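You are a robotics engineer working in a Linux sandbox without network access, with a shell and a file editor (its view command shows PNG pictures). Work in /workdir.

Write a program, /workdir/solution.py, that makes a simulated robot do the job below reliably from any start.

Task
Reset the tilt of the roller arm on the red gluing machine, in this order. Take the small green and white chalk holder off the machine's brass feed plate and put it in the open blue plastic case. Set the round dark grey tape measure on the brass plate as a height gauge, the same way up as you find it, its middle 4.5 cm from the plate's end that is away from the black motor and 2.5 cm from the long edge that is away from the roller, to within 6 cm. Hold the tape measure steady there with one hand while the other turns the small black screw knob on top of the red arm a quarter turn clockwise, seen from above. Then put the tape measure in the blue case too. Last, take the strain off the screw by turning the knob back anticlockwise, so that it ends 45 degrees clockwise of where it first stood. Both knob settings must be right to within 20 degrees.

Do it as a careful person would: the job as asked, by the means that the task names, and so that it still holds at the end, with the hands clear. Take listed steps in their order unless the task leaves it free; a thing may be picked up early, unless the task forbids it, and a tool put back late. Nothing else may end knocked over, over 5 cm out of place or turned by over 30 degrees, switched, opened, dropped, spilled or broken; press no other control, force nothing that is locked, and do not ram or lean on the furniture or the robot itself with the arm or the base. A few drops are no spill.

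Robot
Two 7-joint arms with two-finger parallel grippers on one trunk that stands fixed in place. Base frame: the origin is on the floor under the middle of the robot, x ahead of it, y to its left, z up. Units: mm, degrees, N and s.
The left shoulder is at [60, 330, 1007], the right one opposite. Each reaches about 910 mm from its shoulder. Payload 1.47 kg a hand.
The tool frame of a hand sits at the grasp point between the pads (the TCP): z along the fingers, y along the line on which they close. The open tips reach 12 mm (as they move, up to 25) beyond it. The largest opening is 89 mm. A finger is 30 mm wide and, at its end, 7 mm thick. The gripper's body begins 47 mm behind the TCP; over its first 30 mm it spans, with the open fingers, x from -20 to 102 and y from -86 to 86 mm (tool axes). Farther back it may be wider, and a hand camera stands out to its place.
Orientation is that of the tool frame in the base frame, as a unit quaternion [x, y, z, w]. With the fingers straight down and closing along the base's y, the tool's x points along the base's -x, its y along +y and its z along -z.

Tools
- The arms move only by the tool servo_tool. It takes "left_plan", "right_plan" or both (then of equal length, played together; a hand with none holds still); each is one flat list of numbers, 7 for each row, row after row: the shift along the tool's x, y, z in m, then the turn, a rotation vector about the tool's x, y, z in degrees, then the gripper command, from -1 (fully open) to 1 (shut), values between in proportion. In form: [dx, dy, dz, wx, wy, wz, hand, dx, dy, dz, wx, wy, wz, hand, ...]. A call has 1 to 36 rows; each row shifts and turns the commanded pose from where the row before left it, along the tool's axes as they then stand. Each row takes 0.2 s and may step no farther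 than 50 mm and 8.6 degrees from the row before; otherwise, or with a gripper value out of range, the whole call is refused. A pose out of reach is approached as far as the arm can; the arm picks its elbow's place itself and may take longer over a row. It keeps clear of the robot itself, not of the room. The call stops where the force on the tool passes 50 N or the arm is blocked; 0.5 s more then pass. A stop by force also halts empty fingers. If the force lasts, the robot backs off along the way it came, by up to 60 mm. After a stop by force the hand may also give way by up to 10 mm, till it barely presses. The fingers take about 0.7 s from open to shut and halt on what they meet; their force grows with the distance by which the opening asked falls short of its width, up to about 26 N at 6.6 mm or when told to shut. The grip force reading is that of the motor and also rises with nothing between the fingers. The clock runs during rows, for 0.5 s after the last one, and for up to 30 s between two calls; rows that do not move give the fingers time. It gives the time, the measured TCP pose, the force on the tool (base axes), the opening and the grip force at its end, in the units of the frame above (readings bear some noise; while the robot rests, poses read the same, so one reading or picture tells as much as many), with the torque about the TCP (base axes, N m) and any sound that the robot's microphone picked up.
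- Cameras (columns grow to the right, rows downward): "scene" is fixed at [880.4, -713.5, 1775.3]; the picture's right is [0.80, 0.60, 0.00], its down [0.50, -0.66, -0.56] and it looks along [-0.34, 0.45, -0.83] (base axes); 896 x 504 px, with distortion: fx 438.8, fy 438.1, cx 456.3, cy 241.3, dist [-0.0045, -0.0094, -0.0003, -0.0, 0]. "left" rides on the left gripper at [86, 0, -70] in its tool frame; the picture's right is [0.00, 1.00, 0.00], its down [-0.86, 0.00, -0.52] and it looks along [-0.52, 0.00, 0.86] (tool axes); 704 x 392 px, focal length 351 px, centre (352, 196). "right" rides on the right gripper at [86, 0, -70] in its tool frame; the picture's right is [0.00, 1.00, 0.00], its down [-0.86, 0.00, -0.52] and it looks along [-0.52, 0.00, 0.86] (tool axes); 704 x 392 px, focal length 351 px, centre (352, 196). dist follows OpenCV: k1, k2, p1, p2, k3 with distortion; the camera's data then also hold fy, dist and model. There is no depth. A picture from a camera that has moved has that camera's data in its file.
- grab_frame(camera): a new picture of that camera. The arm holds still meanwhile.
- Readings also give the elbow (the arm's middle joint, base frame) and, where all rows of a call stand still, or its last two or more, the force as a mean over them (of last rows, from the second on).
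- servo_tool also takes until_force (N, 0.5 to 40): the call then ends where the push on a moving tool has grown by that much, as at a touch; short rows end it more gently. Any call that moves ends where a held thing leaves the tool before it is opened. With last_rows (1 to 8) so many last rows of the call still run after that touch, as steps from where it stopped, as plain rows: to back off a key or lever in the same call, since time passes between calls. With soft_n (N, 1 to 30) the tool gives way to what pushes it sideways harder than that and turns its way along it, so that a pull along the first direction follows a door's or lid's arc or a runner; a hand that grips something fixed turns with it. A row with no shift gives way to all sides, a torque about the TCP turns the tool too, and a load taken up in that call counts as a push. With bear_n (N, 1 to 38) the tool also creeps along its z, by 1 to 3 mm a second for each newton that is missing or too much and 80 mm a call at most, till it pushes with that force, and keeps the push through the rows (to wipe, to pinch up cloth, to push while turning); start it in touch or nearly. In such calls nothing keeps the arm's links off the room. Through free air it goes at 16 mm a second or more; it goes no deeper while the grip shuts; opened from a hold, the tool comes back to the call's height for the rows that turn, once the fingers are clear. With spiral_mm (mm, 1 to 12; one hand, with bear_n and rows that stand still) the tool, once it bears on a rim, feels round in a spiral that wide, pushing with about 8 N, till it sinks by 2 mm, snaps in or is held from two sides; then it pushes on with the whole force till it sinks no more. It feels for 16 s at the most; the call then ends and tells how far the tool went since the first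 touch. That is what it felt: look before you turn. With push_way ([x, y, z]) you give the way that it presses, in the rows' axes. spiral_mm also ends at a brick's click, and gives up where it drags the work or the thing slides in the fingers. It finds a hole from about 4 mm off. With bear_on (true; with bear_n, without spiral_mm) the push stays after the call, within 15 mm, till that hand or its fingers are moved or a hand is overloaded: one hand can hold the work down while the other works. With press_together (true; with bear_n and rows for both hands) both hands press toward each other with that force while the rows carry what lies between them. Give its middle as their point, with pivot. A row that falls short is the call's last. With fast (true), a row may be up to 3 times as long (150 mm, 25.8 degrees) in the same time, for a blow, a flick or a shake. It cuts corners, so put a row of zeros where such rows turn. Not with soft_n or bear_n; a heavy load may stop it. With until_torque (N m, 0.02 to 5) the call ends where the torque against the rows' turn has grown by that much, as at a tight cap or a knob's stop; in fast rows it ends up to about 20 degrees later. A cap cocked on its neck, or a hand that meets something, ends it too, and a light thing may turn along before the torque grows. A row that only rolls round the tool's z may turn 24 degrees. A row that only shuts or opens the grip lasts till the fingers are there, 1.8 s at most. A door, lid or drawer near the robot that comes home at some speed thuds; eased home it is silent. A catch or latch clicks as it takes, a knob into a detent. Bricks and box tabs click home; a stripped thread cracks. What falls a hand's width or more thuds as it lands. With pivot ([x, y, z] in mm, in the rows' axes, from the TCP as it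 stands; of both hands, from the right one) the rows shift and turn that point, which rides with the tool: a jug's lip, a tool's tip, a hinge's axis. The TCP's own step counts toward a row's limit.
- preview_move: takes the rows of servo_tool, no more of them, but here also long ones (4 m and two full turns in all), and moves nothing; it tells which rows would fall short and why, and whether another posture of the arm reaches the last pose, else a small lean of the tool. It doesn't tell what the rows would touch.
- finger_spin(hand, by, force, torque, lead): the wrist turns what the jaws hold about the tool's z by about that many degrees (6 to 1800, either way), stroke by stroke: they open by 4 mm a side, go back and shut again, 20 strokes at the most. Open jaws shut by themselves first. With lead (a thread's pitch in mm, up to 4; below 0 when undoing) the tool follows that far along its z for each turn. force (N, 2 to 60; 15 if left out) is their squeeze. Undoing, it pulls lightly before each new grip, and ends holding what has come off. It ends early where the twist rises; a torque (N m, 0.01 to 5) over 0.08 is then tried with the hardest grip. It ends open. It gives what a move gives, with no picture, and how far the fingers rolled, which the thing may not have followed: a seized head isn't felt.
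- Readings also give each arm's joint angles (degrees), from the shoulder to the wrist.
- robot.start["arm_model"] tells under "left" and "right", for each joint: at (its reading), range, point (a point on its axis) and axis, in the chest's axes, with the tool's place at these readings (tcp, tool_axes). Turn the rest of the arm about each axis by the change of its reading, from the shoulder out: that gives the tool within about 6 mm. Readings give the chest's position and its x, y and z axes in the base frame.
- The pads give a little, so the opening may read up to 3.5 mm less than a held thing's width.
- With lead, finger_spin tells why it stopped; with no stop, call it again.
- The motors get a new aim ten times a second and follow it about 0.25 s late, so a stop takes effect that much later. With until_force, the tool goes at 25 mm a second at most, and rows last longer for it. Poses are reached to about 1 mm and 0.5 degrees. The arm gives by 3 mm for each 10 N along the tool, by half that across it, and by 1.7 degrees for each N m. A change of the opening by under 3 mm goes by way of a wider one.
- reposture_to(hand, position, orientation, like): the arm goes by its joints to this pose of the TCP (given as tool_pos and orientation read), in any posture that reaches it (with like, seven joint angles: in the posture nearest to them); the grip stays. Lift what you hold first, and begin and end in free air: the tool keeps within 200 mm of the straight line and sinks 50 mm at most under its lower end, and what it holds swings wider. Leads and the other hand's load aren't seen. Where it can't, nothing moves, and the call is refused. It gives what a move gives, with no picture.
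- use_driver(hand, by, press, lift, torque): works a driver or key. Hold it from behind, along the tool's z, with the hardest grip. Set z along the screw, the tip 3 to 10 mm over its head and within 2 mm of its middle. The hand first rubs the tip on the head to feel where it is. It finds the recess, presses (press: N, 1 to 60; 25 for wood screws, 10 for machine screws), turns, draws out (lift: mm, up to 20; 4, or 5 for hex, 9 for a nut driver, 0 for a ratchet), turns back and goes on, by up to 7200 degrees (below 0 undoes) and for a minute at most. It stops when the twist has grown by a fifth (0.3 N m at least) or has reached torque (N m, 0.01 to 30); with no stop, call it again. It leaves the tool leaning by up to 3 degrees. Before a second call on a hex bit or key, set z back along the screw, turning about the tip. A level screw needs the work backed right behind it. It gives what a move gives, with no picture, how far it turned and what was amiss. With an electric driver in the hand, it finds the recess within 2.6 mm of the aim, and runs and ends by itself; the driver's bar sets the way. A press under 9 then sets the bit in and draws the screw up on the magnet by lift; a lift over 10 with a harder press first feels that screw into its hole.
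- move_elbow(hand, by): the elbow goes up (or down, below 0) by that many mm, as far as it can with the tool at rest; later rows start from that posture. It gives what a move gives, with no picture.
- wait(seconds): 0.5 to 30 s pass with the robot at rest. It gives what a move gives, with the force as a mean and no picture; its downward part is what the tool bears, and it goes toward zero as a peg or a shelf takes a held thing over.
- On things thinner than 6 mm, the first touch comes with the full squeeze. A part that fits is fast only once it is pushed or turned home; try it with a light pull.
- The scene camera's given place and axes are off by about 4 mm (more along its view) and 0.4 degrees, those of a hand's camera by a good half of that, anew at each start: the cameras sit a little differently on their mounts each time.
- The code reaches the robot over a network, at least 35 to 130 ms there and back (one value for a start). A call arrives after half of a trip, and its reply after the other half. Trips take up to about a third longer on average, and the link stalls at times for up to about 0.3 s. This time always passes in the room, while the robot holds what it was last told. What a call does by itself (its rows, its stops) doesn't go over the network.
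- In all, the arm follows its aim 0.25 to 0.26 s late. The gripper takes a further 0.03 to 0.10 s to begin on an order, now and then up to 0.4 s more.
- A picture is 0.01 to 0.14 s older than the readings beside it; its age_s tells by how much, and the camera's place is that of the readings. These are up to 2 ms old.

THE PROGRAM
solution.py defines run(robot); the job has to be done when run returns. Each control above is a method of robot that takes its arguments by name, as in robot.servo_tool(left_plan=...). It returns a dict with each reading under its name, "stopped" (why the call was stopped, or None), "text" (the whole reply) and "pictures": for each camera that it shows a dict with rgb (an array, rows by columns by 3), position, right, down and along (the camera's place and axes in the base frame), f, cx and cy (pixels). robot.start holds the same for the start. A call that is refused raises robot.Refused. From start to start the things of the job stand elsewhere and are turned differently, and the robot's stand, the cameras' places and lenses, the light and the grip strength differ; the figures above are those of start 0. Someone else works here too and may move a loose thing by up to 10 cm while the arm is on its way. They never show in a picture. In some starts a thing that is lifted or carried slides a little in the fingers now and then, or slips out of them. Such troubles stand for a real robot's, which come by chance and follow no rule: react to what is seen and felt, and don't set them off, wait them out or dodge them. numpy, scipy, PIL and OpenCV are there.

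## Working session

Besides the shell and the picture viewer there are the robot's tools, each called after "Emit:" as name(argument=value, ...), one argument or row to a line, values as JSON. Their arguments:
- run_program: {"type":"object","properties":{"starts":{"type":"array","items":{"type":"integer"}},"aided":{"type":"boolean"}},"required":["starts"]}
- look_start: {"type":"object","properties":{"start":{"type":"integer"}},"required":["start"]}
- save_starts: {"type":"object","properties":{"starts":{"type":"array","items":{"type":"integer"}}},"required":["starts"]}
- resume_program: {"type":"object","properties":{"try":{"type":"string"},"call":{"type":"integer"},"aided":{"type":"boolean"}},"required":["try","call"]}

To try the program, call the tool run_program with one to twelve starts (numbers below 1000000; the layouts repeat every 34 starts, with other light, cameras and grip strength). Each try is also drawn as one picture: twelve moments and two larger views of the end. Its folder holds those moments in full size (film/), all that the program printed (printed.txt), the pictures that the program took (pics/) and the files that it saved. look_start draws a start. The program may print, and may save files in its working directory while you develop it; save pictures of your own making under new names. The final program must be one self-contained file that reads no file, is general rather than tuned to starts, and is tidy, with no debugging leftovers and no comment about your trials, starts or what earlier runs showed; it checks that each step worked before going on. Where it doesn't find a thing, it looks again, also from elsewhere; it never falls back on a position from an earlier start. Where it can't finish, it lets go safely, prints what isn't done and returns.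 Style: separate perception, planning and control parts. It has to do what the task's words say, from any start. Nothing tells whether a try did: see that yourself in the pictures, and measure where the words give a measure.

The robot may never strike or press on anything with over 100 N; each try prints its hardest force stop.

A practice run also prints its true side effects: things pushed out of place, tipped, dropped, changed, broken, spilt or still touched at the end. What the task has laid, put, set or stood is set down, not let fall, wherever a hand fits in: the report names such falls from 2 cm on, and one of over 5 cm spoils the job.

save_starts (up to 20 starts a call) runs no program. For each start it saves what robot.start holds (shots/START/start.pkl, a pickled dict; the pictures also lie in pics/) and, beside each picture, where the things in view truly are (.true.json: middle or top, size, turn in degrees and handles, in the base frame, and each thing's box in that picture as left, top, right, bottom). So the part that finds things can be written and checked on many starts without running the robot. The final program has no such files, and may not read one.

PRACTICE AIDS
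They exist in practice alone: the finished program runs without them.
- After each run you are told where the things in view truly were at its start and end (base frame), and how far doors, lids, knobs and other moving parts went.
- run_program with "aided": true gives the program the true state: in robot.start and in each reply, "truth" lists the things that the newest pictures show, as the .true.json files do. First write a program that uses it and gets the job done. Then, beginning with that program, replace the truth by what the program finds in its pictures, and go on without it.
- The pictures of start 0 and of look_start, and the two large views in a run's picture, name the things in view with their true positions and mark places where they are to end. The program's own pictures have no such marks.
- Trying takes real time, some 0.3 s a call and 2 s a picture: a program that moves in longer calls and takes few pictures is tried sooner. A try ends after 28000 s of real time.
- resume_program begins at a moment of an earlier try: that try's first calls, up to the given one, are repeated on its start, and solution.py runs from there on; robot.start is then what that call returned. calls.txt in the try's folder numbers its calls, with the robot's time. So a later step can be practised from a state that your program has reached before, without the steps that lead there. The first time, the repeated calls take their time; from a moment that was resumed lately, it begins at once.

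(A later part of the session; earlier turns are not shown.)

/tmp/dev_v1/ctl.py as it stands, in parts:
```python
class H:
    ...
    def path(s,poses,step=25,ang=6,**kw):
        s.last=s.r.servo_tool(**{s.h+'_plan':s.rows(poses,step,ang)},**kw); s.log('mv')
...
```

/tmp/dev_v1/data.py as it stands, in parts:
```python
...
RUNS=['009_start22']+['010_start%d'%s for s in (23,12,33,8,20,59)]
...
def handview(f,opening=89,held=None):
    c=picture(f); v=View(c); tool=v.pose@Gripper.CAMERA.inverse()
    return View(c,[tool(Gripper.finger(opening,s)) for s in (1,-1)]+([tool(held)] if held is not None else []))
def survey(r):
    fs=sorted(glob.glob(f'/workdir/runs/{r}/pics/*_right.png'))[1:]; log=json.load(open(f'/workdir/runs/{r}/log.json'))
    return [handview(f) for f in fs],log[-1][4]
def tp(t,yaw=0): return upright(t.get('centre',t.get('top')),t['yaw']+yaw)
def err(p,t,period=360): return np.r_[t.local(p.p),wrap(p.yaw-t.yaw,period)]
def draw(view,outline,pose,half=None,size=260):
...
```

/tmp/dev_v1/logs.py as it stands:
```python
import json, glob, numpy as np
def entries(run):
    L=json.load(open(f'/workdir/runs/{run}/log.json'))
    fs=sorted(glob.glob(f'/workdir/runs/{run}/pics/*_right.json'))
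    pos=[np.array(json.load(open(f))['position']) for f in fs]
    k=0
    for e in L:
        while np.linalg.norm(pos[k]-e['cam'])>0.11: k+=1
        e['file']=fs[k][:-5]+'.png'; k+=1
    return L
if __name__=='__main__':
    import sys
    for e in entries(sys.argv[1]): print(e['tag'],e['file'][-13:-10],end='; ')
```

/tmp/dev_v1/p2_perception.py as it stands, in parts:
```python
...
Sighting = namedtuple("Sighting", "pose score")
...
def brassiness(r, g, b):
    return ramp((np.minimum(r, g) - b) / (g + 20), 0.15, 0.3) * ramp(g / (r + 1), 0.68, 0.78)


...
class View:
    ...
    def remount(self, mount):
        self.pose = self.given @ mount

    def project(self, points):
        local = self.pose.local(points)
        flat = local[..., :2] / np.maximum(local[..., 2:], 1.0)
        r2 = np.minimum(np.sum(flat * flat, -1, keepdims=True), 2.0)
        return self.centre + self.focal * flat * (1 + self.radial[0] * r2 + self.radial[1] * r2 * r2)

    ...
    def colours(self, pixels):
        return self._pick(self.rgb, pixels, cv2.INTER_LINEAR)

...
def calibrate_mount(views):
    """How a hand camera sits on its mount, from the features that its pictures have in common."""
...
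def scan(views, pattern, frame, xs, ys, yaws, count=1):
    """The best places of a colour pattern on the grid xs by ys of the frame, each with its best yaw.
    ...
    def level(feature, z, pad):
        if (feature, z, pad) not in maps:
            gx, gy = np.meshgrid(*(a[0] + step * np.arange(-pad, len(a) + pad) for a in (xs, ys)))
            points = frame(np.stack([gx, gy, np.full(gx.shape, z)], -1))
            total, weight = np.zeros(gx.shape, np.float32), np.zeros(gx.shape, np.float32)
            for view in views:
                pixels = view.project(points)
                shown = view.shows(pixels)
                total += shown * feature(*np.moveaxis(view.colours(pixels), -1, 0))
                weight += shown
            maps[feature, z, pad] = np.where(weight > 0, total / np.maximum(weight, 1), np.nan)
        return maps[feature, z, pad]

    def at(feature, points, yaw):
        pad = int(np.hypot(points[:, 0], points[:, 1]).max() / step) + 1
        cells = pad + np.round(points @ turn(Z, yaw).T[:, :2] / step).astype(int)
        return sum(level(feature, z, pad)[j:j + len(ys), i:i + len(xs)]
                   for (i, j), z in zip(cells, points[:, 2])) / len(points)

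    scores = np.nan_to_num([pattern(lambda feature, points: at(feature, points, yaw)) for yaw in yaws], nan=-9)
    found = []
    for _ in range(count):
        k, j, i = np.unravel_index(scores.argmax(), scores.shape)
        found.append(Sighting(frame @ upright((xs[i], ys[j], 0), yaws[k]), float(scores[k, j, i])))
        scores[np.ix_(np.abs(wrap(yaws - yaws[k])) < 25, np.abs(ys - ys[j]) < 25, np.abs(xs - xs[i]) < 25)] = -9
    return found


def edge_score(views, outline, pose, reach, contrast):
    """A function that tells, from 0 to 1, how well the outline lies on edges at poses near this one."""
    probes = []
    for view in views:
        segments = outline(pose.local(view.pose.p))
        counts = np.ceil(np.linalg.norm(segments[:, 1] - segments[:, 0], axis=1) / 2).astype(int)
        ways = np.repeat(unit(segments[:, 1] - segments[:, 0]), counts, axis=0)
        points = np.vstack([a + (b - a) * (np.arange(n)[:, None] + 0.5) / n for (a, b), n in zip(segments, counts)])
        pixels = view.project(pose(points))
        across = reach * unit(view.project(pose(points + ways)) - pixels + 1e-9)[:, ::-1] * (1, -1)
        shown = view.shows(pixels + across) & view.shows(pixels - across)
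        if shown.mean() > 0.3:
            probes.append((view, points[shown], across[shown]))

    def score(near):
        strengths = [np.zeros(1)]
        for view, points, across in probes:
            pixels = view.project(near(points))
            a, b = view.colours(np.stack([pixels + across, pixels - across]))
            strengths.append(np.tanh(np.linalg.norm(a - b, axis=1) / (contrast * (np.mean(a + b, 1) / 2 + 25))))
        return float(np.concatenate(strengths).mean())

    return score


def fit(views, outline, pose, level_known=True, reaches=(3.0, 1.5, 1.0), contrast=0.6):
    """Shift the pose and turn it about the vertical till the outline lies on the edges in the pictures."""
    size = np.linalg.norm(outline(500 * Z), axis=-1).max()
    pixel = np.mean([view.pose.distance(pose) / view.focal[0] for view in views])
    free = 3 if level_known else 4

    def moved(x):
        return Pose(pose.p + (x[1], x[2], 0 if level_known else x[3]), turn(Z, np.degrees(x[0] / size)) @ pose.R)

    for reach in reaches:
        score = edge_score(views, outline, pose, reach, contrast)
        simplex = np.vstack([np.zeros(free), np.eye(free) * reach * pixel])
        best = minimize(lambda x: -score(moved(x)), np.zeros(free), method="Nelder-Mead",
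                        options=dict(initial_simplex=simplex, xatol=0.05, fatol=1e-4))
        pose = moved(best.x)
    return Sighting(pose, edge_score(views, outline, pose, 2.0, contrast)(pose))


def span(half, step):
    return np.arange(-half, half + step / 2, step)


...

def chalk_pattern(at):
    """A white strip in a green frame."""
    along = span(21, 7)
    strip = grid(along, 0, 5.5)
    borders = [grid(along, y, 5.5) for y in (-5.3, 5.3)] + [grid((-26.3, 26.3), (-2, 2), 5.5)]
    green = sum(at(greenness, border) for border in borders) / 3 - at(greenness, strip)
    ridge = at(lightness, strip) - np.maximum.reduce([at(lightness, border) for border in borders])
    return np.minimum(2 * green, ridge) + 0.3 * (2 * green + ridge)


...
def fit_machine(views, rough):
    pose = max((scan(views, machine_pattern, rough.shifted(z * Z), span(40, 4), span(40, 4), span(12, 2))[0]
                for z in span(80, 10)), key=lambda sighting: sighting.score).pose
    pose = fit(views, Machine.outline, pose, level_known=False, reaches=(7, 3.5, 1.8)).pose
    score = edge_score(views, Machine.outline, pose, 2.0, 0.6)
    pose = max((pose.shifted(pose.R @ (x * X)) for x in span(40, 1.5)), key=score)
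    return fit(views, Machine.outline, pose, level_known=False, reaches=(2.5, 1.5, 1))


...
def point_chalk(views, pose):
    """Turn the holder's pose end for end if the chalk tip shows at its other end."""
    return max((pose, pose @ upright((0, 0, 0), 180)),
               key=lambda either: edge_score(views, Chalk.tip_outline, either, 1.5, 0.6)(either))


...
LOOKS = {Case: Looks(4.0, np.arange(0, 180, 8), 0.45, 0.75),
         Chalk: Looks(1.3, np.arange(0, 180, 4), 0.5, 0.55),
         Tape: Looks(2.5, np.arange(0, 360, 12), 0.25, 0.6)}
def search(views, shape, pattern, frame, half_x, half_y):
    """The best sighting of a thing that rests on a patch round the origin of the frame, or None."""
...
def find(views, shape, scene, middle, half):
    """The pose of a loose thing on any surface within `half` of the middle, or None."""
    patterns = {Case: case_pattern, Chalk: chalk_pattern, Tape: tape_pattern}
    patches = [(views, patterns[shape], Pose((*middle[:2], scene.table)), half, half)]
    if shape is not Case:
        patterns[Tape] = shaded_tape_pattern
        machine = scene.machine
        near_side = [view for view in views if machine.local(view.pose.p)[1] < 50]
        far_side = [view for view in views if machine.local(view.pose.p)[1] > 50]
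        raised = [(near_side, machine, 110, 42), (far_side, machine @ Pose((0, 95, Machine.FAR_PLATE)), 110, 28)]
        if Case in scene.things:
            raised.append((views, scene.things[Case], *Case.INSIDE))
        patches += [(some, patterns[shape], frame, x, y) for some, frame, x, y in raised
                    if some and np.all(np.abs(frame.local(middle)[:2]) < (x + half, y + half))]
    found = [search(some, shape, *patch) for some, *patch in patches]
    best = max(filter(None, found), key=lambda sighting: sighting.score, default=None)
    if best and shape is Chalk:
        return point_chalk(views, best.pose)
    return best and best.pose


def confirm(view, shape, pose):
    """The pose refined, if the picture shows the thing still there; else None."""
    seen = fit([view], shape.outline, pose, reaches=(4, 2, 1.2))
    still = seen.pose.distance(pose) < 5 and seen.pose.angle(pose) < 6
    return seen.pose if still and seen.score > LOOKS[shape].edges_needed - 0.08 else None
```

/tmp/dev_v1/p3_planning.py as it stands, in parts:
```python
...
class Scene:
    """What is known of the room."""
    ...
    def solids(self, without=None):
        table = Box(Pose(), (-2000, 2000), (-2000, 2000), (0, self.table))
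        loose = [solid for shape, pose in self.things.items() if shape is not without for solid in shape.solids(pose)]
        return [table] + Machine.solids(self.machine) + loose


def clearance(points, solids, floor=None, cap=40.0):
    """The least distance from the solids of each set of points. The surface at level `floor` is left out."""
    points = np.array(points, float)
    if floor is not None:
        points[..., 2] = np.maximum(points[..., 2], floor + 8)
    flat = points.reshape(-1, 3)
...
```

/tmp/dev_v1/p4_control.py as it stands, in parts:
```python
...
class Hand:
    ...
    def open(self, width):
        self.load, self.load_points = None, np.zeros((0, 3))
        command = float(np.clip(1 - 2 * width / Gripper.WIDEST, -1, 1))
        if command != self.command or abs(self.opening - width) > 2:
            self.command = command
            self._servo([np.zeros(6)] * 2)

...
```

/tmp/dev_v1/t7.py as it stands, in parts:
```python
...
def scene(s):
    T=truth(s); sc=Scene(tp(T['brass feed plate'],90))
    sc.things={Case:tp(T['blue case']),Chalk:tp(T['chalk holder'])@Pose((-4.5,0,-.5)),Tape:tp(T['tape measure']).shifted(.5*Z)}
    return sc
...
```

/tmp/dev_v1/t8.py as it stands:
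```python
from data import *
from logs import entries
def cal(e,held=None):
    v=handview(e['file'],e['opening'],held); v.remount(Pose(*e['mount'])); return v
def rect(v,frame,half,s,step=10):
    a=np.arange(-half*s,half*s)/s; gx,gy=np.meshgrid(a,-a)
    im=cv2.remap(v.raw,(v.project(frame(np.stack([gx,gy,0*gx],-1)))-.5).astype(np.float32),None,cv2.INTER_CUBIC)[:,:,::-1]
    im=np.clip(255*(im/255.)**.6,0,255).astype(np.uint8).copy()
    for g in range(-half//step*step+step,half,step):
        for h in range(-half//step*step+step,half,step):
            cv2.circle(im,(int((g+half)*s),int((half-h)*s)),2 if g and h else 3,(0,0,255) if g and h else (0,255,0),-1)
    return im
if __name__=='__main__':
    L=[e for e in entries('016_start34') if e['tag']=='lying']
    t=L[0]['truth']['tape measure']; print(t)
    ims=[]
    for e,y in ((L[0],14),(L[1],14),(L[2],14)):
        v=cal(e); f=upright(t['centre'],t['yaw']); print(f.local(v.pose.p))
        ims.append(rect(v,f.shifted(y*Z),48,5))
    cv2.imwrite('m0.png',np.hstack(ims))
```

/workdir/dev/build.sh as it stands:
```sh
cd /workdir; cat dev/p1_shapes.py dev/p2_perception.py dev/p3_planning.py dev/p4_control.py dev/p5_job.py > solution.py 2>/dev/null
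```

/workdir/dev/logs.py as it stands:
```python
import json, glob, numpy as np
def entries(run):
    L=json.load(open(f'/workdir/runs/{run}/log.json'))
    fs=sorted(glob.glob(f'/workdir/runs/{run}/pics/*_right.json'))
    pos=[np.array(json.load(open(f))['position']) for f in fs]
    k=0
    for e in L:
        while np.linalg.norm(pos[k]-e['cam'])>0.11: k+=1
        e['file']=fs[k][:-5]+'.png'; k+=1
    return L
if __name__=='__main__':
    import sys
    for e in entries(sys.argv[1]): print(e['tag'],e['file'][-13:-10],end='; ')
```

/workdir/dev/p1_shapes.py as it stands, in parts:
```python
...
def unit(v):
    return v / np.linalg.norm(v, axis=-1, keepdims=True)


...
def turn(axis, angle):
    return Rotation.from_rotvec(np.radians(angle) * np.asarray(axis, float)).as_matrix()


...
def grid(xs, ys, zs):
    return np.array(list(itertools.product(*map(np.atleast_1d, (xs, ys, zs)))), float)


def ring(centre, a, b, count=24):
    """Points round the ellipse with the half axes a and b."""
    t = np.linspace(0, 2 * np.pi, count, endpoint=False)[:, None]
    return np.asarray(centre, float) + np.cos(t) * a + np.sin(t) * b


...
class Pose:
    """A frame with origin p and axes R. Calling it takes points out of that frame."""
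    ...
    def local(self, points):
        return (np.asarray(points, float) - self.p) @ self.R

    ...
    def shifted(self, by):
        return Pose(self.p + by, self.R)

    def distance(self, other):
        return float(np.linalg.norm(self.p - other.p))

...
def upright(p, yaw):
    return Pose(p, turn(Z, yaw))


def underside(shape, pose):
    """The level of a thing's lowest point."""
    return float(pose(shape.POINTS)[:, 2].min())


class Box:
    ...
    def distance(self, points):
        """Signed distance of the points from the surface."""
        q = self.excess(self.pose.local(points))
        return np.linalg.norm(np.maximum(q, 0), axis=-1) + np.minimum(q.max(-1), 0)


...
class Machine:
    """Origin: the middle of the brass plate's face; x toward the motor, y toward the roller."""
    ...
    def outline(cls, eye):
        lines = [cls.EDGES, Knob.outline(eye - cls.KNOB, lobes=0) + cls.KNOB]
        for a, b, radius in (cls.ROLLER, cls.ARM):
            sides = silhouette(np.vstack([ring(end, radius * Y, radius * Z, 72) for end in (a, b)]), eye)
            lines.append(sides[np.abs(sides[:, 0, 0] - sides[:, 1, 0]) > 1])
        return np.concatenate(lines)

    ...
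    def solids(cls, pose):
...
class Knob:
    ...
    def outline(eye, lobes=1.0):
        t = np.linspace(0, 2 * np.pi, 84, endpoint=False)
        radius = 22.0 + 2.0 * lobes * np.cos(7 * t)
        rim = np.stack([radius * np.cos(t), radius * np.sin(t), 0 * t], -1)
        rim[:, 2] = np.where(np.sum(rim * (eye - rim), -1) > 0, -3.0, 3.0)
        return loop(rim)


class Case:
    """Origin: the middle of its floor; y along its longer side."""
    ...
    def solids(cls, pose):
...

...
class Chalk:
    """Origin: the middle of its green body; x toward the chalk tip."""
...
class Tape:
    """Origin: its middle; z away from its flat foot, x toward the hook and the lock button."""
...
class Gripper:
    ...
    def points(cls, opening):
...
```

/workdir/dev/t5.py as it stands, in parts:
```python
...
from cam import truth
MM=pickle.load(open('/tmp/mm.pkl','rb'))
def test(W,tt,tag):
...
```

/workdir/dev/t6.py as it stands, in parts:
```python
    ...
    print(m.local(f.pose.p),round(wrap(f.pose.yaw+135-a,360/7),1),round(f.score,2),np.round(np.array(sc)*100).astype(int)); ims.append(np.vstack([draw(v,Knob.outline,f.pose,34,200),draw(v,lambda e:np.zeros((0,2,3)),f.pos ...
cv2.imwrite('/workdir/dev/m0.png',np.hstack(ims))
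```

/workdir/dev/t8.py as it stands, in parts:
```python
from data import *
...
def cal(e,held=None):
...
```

```bash
cd /workdir; cat > dev/ed.py <<'EOF'
def sub(f,a,b,n=1):
    s=open(f).read(); assert s.count(a)==n,(f,a,s.count(a)); open(f,'w').write(s.replace(a,b))
def cut(f,a,b,new):
    s=open(f).read(); i=s.index(a); j=s.index(b,i) if b else len(s); open(f,'w').write(s[:i]+new+s[j:])
P1,P2,P3,P4,P5=['/workdir/dev/'+n for n in('p1_shapes.py','p2_perception.py','p3_planning.py','p4_control.py','p5_job.py')]
EOF
cd dev; python3 - <<'EOF'
from ed import *
cut(P2,'            maps[feature, z, pad] = np.where','    scores = np.nan_to_num','''            maps[feature, z, pad] = np.stack([total / np.maximum(weight, 1), np.minimum(weight, 1)])
        return maps[feature, z, pad]

    def at(feature, points, yaw):
        pad = int(np.hypot(points[:, 0], points[:, 1]).max() / step) + 1
        cells = pad + np.round(points @ turn(Z, yaw).T[:, :2] / step).astype(int)
        total, shown = sum(level(feature, z, pad)[:, j:j + len(ys), i:i + len(xs)]
                           for (i, j), z in zip(cells, points[:, 2]))
        return total / np.where(shown >= 0.6 * len(points), shown, np.nan)

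''')
cut(P2,'def fit(views','def span(','''def fit(views, outline, pose, shifts=(X, Y), axes=(Z,), reaches=(3.0, 1.5, 1.0)):
    """Shift the pose along some ways and turn it about some axes till the outline lies on the pictures' edges."""
    size = np.linalg.norm(outline(500 * Z), axis=-1).max()
    pixel = np.mean([view.pose.distance(pose) / view.focal[0] for view in views])
    zoom, free = max(1.0, 0.5 / pixel), len(shifts) + len(axes)

    def moved(x):
        return Pose(pose.p + x[:len(shifts)] @ shifts, turn(x[len(shifts):] @ axes, np.degrees(1 / size)) @ pose.R)

    for reach in zoom * np.array(reaches):
        score = edge_score(views, outline, pose, reach)
        simplex = np.vstack([np.zeros(free), np.eye(free) * reach * pixel])
        best = minimize(lambda x: -score(moved(x)), np.zeros(free), method="Nelder-Mead",
                        options=dict(initial_simplex=simplex, xatol=0.05, fatol=1e-4))
        pose = moved(best.x)
    return Sighting(pose, edge_score(views, outline, pose, 2 * zoom)(pose))


''')
sub(P2,'def edge_score(views, outline, pose, reach, contrast):','def edge_score(views, outline, pose, reach):')
sub(P2,'(contrast * (np.mean(a + b, 1) / 2 + 25))','(0.3 * np.mean(a + b, 1) + 15)')
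sub(P2,'level_known=False, reaches=(7','shifts=(X, Y, Z), reaches=(7')
sub(P2,'level_known=False, reaches=(2.5','shifts=(X, Y, Z), reaches=(2.5')
sub(P2,'pose, 2.0, 0.6)','pose, 2.0)')
sub(P2,'either, 1.5, 0.6)','either, 1.5)')
sub(P2,'''def chalk_pattern(at):''','''def rolled_tape_pattern(at):
    """A grey band, lighter than the black table or duller than anything else round it."""
    band = np.vstack([grid(x, (-10, 0, 10), z) for x, z in ((-22, 24), (-8, 32), (8, 32), (22, 24))])
    sides = [grid((-20, 0, 20), y, 24) for y in (-29, 29)] + [grid(x, (-10, 0, 10), 0) for x in (-50, 50)]
    on_black = np.mean([np.minimum(at(lightness, band) - at(lightness, side), 0.6) for side in sides], 0)
    around = np.vstack(sides)
    return at(greyness, band) * np.maximum(1.5 * on_black * at(darkness, around),
                                           at(dullness, band) - at(dullness, around))


def lying_tape_pattern(at):
    """A light grey disc in a dark grey ring."""
    cap, rim = ring(17 * Z, 23 * X, 23 * Y), ring(15 * Z, 30.5 * X, 30.5 * Y)
    steps = [at(lightness, inner) - at(lightness, outer) for inner, outer in zip(np.split(cap, 4), np.split(rim, 4))]
    return (np.min(steps, 0) + np.mean(steps, 0)) * at(greyness, cap) * at(greyness, rim)


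def green_bar_pattern(at):
    """A plain green side of the chalk holder."""
    along = span(21, 7)
    around = np.vstack([grid(along, (-13, 13), 5.5), grid((-33, 33), (-3, 3), 5.5)])
    return at(greenness, grid(span(24, 8), (-3, 0, 3), 5.5)) - 1.5 * at(greenness, around)


def chalk_pattern(at):''')
sub(P2,'''    found = [search(some, shape, *patch) for some, *patch in patches]
    best = max(filter(None, found), key=lambda sighting: sighting.score, default=None)
''','''    found = [search(some, shape, *patch) for some, *patch in patches]
    if found[0] and not scene.is_open_table(found[0].pose.p, shape):
        found.pop(0)
    best = max(filter(None, found), key=lambda sighting: sighting.score, default=None)
''')
sub(P2,'''def confirm(view''','''Rest = namedtuple("Rest", "pattern rise yaws turns")      # a way to lie, and the turns that its pattern leaves open
RESTS = {Chalk: [Rest(chalk_pattern, Chalk.RISE, np.arange(0, 180, 4), [np.eye(3)]),
                 Rest(green_bar_pattern, Chalk.RISE, np.arange(0, 180, 6), [turn(X, 180)])],
         Tape: [Rest(rolled_tape_pattern, Tape.RISE, np.arange(0, 180, 12),
                     [turn(Z, yaw) @ turn(Y, roll) for yaw in (0, 180) for roll in range(0, 360, 15)]),
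                Rest(lying_tape_pattern, Tape.SPAN[1][1], np.zeros(1),
                     [turn(Z, yaw) @ turn(X, roll) for yaw in range(0, 360, 15) for roll in (90, -90)])]}


def range_in(views, shape, rest, hint, eye):
    """The best full pose along the line of sight from the eye through the hint."""
    ray = (eye - hint.p) / (eye - hint.p)[2]
    starts = []
    for R in rest.turns:
        score = edge_score(views, shape.outline, hint @ Pose(R=R), 4.0)
        poses = [Pose(hint.p + up * ray, hint.R @ R) for up in span(32, 4)]
        starts.append(max((Sighting(pose, score(pose)) for pose in poses), key=lambda sighting: sighting.score))
    axes = (Z, hint.R[:, 1]) if shape is Chalk else (X, Y, Z)
    return max((fit(views, shape.outline, start.pose, (X, Y, Z), axes, (5, 3, 1.5))
                for start in sorted(starts, key=lambda sighting: -sighting.score)[:4]),
               key=lambda sighting: sighting.score)


def find_fallen(views, shape, scene, middle, half):
    """The pose of a thing that may lie any way up at any level, or None. It takes two pictures or more."""
    looks, hints = LOOKS[shape], []
    steps = span(half, max(looks.step, half / 200))
    for view, rest, level in itertools.product(views, RESTS[shape], scene.table + np.array([5, 35, Machine.RISE])):
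        hint, = scan([view], rest.pattern, Pose((*middle[:2], level + rest.rise)), steps, steps, rest.yaws)
        if hint.score > looks.pattern_needed:
            hints.append((hint, rest, view.pose.p))
    found = [range_in(views, shape, rest, hint.pose, eye)
             for hint, rest, eye in sorted(hints, key=lambda item: -item[0].score)[:4]]
    best = max(found, key=lambda sighting: sighting.score, default=None)
    if not best or best.score < looks.edges_needed or underside(shape, best.pose) < scene.table - 6:
        return None
    pose = best.pose.shifted(max(0, scene.table - underside(shape, best.pose)) * Z)
    return point_chalk(views, pose) if shape is Chalk else pose


def confirm(view''')
sub(P3,'''        return [table] + Machine.solids(self.machine) + loose
''','''        return [table] + Machine.solids(self.machine) + loose

    def is_open_table(self, point, shape):
        """Whether a thing of that shape could rest on the table itself there."""
        point, case = np.array([*point[:2], self.table + 10]), self.things.get(Case)
        in_case = shape is not Case and case and np.all(np.abs(case.local(point)[:2]) < Case.INSIDE)
        return not in_case and Box(self.machine, *Machine.BOARD).distance(point) > -9.5
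''')
EOF
cat > t10.py <<'EOF'
from t8 import *
import sys
ims=[]
for R,tags in (('016_start34',('turned0','turned1','lying')),('016_start1',('turned0',))):
  L=entries(R)
  for tag in tags:
    E=[e for e in L if e['tag']==tag]; V=[cal(e) for e in E]; t=E[0]['truth']['tape measure']; sc=Scene(Pose(*E[0]['machine']))
    c=np.array(t['centre'])
    print(R,tag,t['tilt'],t['yaw'],'plain:',[(p:=find([v],Tape,sc,c,160)) and round(fit([v],Tape.outline,p).score,2) for v in V[:3]])
    for W,half,mid in ((V[:2],160,c+(30,20,0)),(V[3:],450,np.array([570,-140,0.]))):
        t0=time.time(); p=find_fallen(W,Tape,sc,mid,half)
        print('   ',p and (p.p-c,round(p.tilt),round(p.yaw),round(fit(W,Tape.outline,p,reaches=(1,)).score,2)),round(time.time()-t0,1))
        ims+=[draw(v,Tape.outline,p or Pose(c),60,200) for v in W[-2:]]
cv2.imwrite('m0.png',np.vstack([np.hstack(ims[k:k+8]) for k in (0,8)]))
EOF
python3 t10.py
```

```text
016_start34 turned0 101 -3.0 plain: [0.74, None, 0.61]
    (array([0.4, 0.2, 1.1]), 98, -6, 0.77) 15.9
    (array([0.2, 0.7, 7.5]), 101, 13, 0.8) 28.7
016_start34 turned1 155 -6.0 plain: [0.62, None, None]
    (array([0.3, 0.2, 0.6]), 155, -5, 0.69) 14.8
    (array([-0.3,  0.9,  5.4]), 138, 178, 0.72) 29.4
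016_start34 lying 90 9.0 plain: [None, None, None]
    (array([-0.1,  0.7,  2.4]), 92, 8, 0.82) 14.7
    (array([0.5, 0.8, 4. ]), 92, 9, 0.89) 25.3
016_start1 turned0 101 33.0 plain: [0.75, 0.69, 0.65]
    (array([ 0.1, -0.1,  2. ]), 100, 38, 0.81) 13.8
    (array([0.8, 1.2, 2.8]), 99, 27, 0.85) 22.1
```

```bash
cd /workdir/dev; cat > tr.py <<'EOF'
from data import *
import re
def load(R):
    """pictures of a traced aided run: list of (caller, view, truth dict), scene"""
    lines=open(f'/workdir/runs/{R}/trace.txt').read().splitlines()
    fs=sorted(glob.glob(f'/workdir/runs/{R}/pics/*_right.png'))[1:]
    out=[];o=89;k=0
    for l in lines:
        m=re.search(r' R n=.* o=([\d.]+)',l)
        if m: o=float(m.group(1))
        if 'grab_frame' in l:
            T={n.strip():(np.array(eval(p)),float(y),t) for n,p,y,t in re.findall(r'\[(\w+) +(\[[^\]]*\]) y([-\d.]+) t(\w+)\]',l)}
            out.append((l.split()[1],handview(fs[k],o),T,int(l.split()[0]),fs[k])); k+=1
    cf=f'/tmp/cal_{R}.pkl'
    S=[v for c,v,*_ in out if 'survey' in c]
    if not os.path.exists(cf):
        mount=calibrate_mount(S[-8:]); [v.remount(mount) for v in S]
        pickle.dump((mount,max((fit_machine(S[-4:],upright(p,-45)) for p in ((779,-416,881),(743,-452,881))),key=lambda s:s.score).pose),open(cf,'wb'))
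    mount,m=pickle.load(open(cf,'rb'))
    for o in out: o[1].remount(mount)
    return out,Scene(m)
EOF
cat > t11.py <<'EOF'
from tr import *
MM=pickle.load(open('/tmp/mm.pkl','rb'))
def rival(v,p):
    c=[p@Pose(R=R) for R in RESTS[Tape][0].turns if R[2,2]<0.6]
    c=sorted(c,key=lambda q:-edge_score([v],Tape.outline,q,4)(q))[:3]
    return max(fit([v],Tape.outline,q).score for q in c)
def test(tag,v,tt,sc):
    p=find([v],Tape,sc,tt.p+(20,10,0),160)
    print(tag,p and (err(p,tt),round(fit([v],Tape.outline,p).score,2),round(rival(v,p),2)))
for r in RUNS:
    V,T=survey(r); [v.remount(MM[r][0]) for v in V]; sc=Scene(MM[r][1]); tt=tp(T['tape measure'])
    p=find([V[0],V[5],V[6]],Tape,sc,np.array([577,-142,0.]),450); print(r,'wide',p and err(p,tt),end=' '); test('',V[8],tt,sc)
for R in ('015_start0','015_start1','015_start3'):
    L,sc=load(R)
    for c,v,T,n,f in L:
        if 'locate' in c and 'tape' in T:
            tt=upright(*T['tape'][:2]); px=v.project(tt.p[None])[0]
            if np.linalg.norm(px-(352,147))<45 and v.pose.distance(tt)<300:
                sc.things={Case:upright(*T['blue'][:2])} if 'blue' in T else {}
                test(f'{R} {n}',v,tt,sc)
from t8 import cal,entries
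for R in ('016_start34','016_start1'):
    for e in entries(R):
        if e['tag'].startswith('turned') and e['cam'][2]<1100:
            t=e['truth']['tape measure']; test(e['tag'],cal(e),tp(t),Scene(Pose(*e['machine'])))
EOF
python3 t11.py
```

```text
009_start22 wide [ 0.2 -2.1 -0.4  3.3]  (array([-0. , -0.2, -0.4, -0.2]), 0.81, 0.8)
010_start23 wide [ 1.6 -0.7  0.7 -0.7]  (array([ 0.2, -0.4,  0.7, -0.7]), 0.84, 0.83)
010_start12 wide [ 1.2 -1.  -0.8  1.5]  (array([ 1.3,  0.2, -0.8, -0.6]), 0.8, 0.79)
010_start33 wide [ 1.3  1.3  1.9 -0.5]  (array([ 0.5,  0.1,  1.9, -0.4]), 0.79, 0.77)
010_start8 wide [ 0.1 -0.8  0.8  0.9]  (array([-0.3, -0.7,  0.8, -0.1]), 0.77, 0.75)
010_start20 wide [0.6 0.  0.6 0.1]  (array([ 0.5, -0.1,  0.6,  0.2]), 0.81, 0.8)
010_start59 wide [-0.4  1.   0.5  0.6]  (array([-0. , -0.2,  0.5, -0.5]), 0.87, 0.86)
015_start0 62 (array([0.4, 0.4, 0.7, 0.3]), 0.8, 0.81)
015_start0 77 (array([ 0.8, -0.2,  0.7,  0.1]), 0.78, 0.79)
015_start0 100 (array([ 0.8, -0.1, -0.3,  0.6]), 0.77, 0.69)
015_start0 111 (array([ 0.9, -0.4, -0.3,  0.6]), 0.78, 0.68)
015_start0 131 (array([ 0.4,  0.1, -0.3,  0.2]), 0.8, 0.74)
015_start0 190 (array([ 0.7, -0.5, -0.3,  0.6]), 0.8, 0.74)
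015_start0 215 (array([ 0.5, -0.1,  0.5,  0.2]), 0.79, 0.77)
015_start1 46 (array([-0.1,  0.2, -0.6, -0.3]), 0.75, 0.74)
015_start1 68 (array([ 0.2,  0.2, -1.6,  0.6]), 0.78, 0.7)
015_start1 88 (array([-0.5, -0.1, -1.6,  0.3]), 0.81, 0.74)
015_start1 146 (array([-0.1,  0.6, -1.6,  0.4]), 0.81, 0.74)
015_start1 168 (array([1. , 0.4, 0.5, 0. ]), 0.81, 0.78)
015_start3 60 (array([0.5, 0.1, 0.2, 0.4]), 0.77, 0.76)
015_start3 84 (array([-0.1, -0.4, -0.8,  1.2]), 0.77, 0.74)
015_start3 105 (array([-0.5, -0.5, -0.8, -0.1]), 0.82, 0.77)
015_start3 161 (array([-0.6, -0.1, -0.8,  0.2]), 0.81, 0.76)
015_start3 186 (array([ 0.6, -0.2,  0.5, -0.5]), 0.86, 0.83)
turned0 (array([ -1.4,   0.2,  -1.1, 176.5]), 0.74, 0.8)
turned0 None
turned0 (array([ -2.5,   0.6,  -1.1, 178.7]), 0.61, 0.66)
turned1 (array([-0.3,  0.6, -0.1, -0.3]), 0.62, 0.75)
turned1 None
turned1 None
turned0 (array([  2.7,   0.1,  -2.5, 177.2]), 0.75, 0.78)
turned0 (array([ -8.3,   0.3,  -2.5, 175.7]), 0.69, 0.75)
turned0 (array([  2.2,   0.4,  -2.5, 174.9]), 0.65, 0.74)
```

```bash
cd /workdir/dev; cat > t12.py <<'EOF'
from t8 import *
ims=[]
for R,tag,k in (('016_start34','turned0',0),('016_start34','turned1',1),('016_start1','turned0',1),('016_start34','lying',1)):
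    E=[e for e in entries(R) if e['tag']==tag]; V=[cal(e) for e in E]; t=E[0]['truth']['tape measure']
    p=upright(t['centre'],t['yaw'])@Pose(R=turn(Y,-t['tilt']) if tag!='lying' else turn(X,90))
    q=upright(t['centre'],t['yaw']+180)@Pose(R=turn(Y,-t['tilt']))
    p=max((fit(V[:3],Tape.outline,x,(X,Y,Z),(X,Y,Z)) for x in (p,q)),key=lambda s:s.score).pose
    ims.append(draw(V[k],Tape.outline,p,50,340))
    if tag!='lying':
        for v in V[:3]:
            pts=p(grid(36,span(6,2),np.arange(-24,-8,1.)).reshape(7,-1,3))
            print(tag,round(float(unit(p.local(v.pose.p)-(36,0,-17))[0]),2),np.round(10*brassiness(*np.moveaxis(v.colours(v.project(pts)),-1,0)).mean(0)).astype(int))
cv2.imwrite('m0.png',np.hstack(ims))
EOF
python3 t12.py
```

```text
turned0 1.0 [0 0 0 2 9 9 6 0 0 0 0 0 0 0 0 0]
turned0 0.94 [0 0 0 0 4 5 2 0 0 0 0 0 0 0 0 0]
turned0 0.97 [0 0 0 4 8 9 3 0 0 0 0 0 0 0 0 0]
turned1 0.55 [ 0  6  9 10 10 10  9  5  0  0  0  0  0  0  0  0]
turned1 0.66 [ 0  1  8  9  9 10  9  2  0  0  0  0  0  0  0  0]
turned1 0.6 [ 0  6 10 10 10 10 10  7  0  0  0  0  0  0  0  0]
turned0 0.99 [0 0 0 1 8 8 6 0 0 0 0 0 0 0 0 0]
turned0 0.96 [0 0 0 0 5 7 4 0 0 0 0 0 0 0 0 0]
turned0 0.97 [0 0 0 6 8 9 0 0 0 0 0 0 0 0 0 0]
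```

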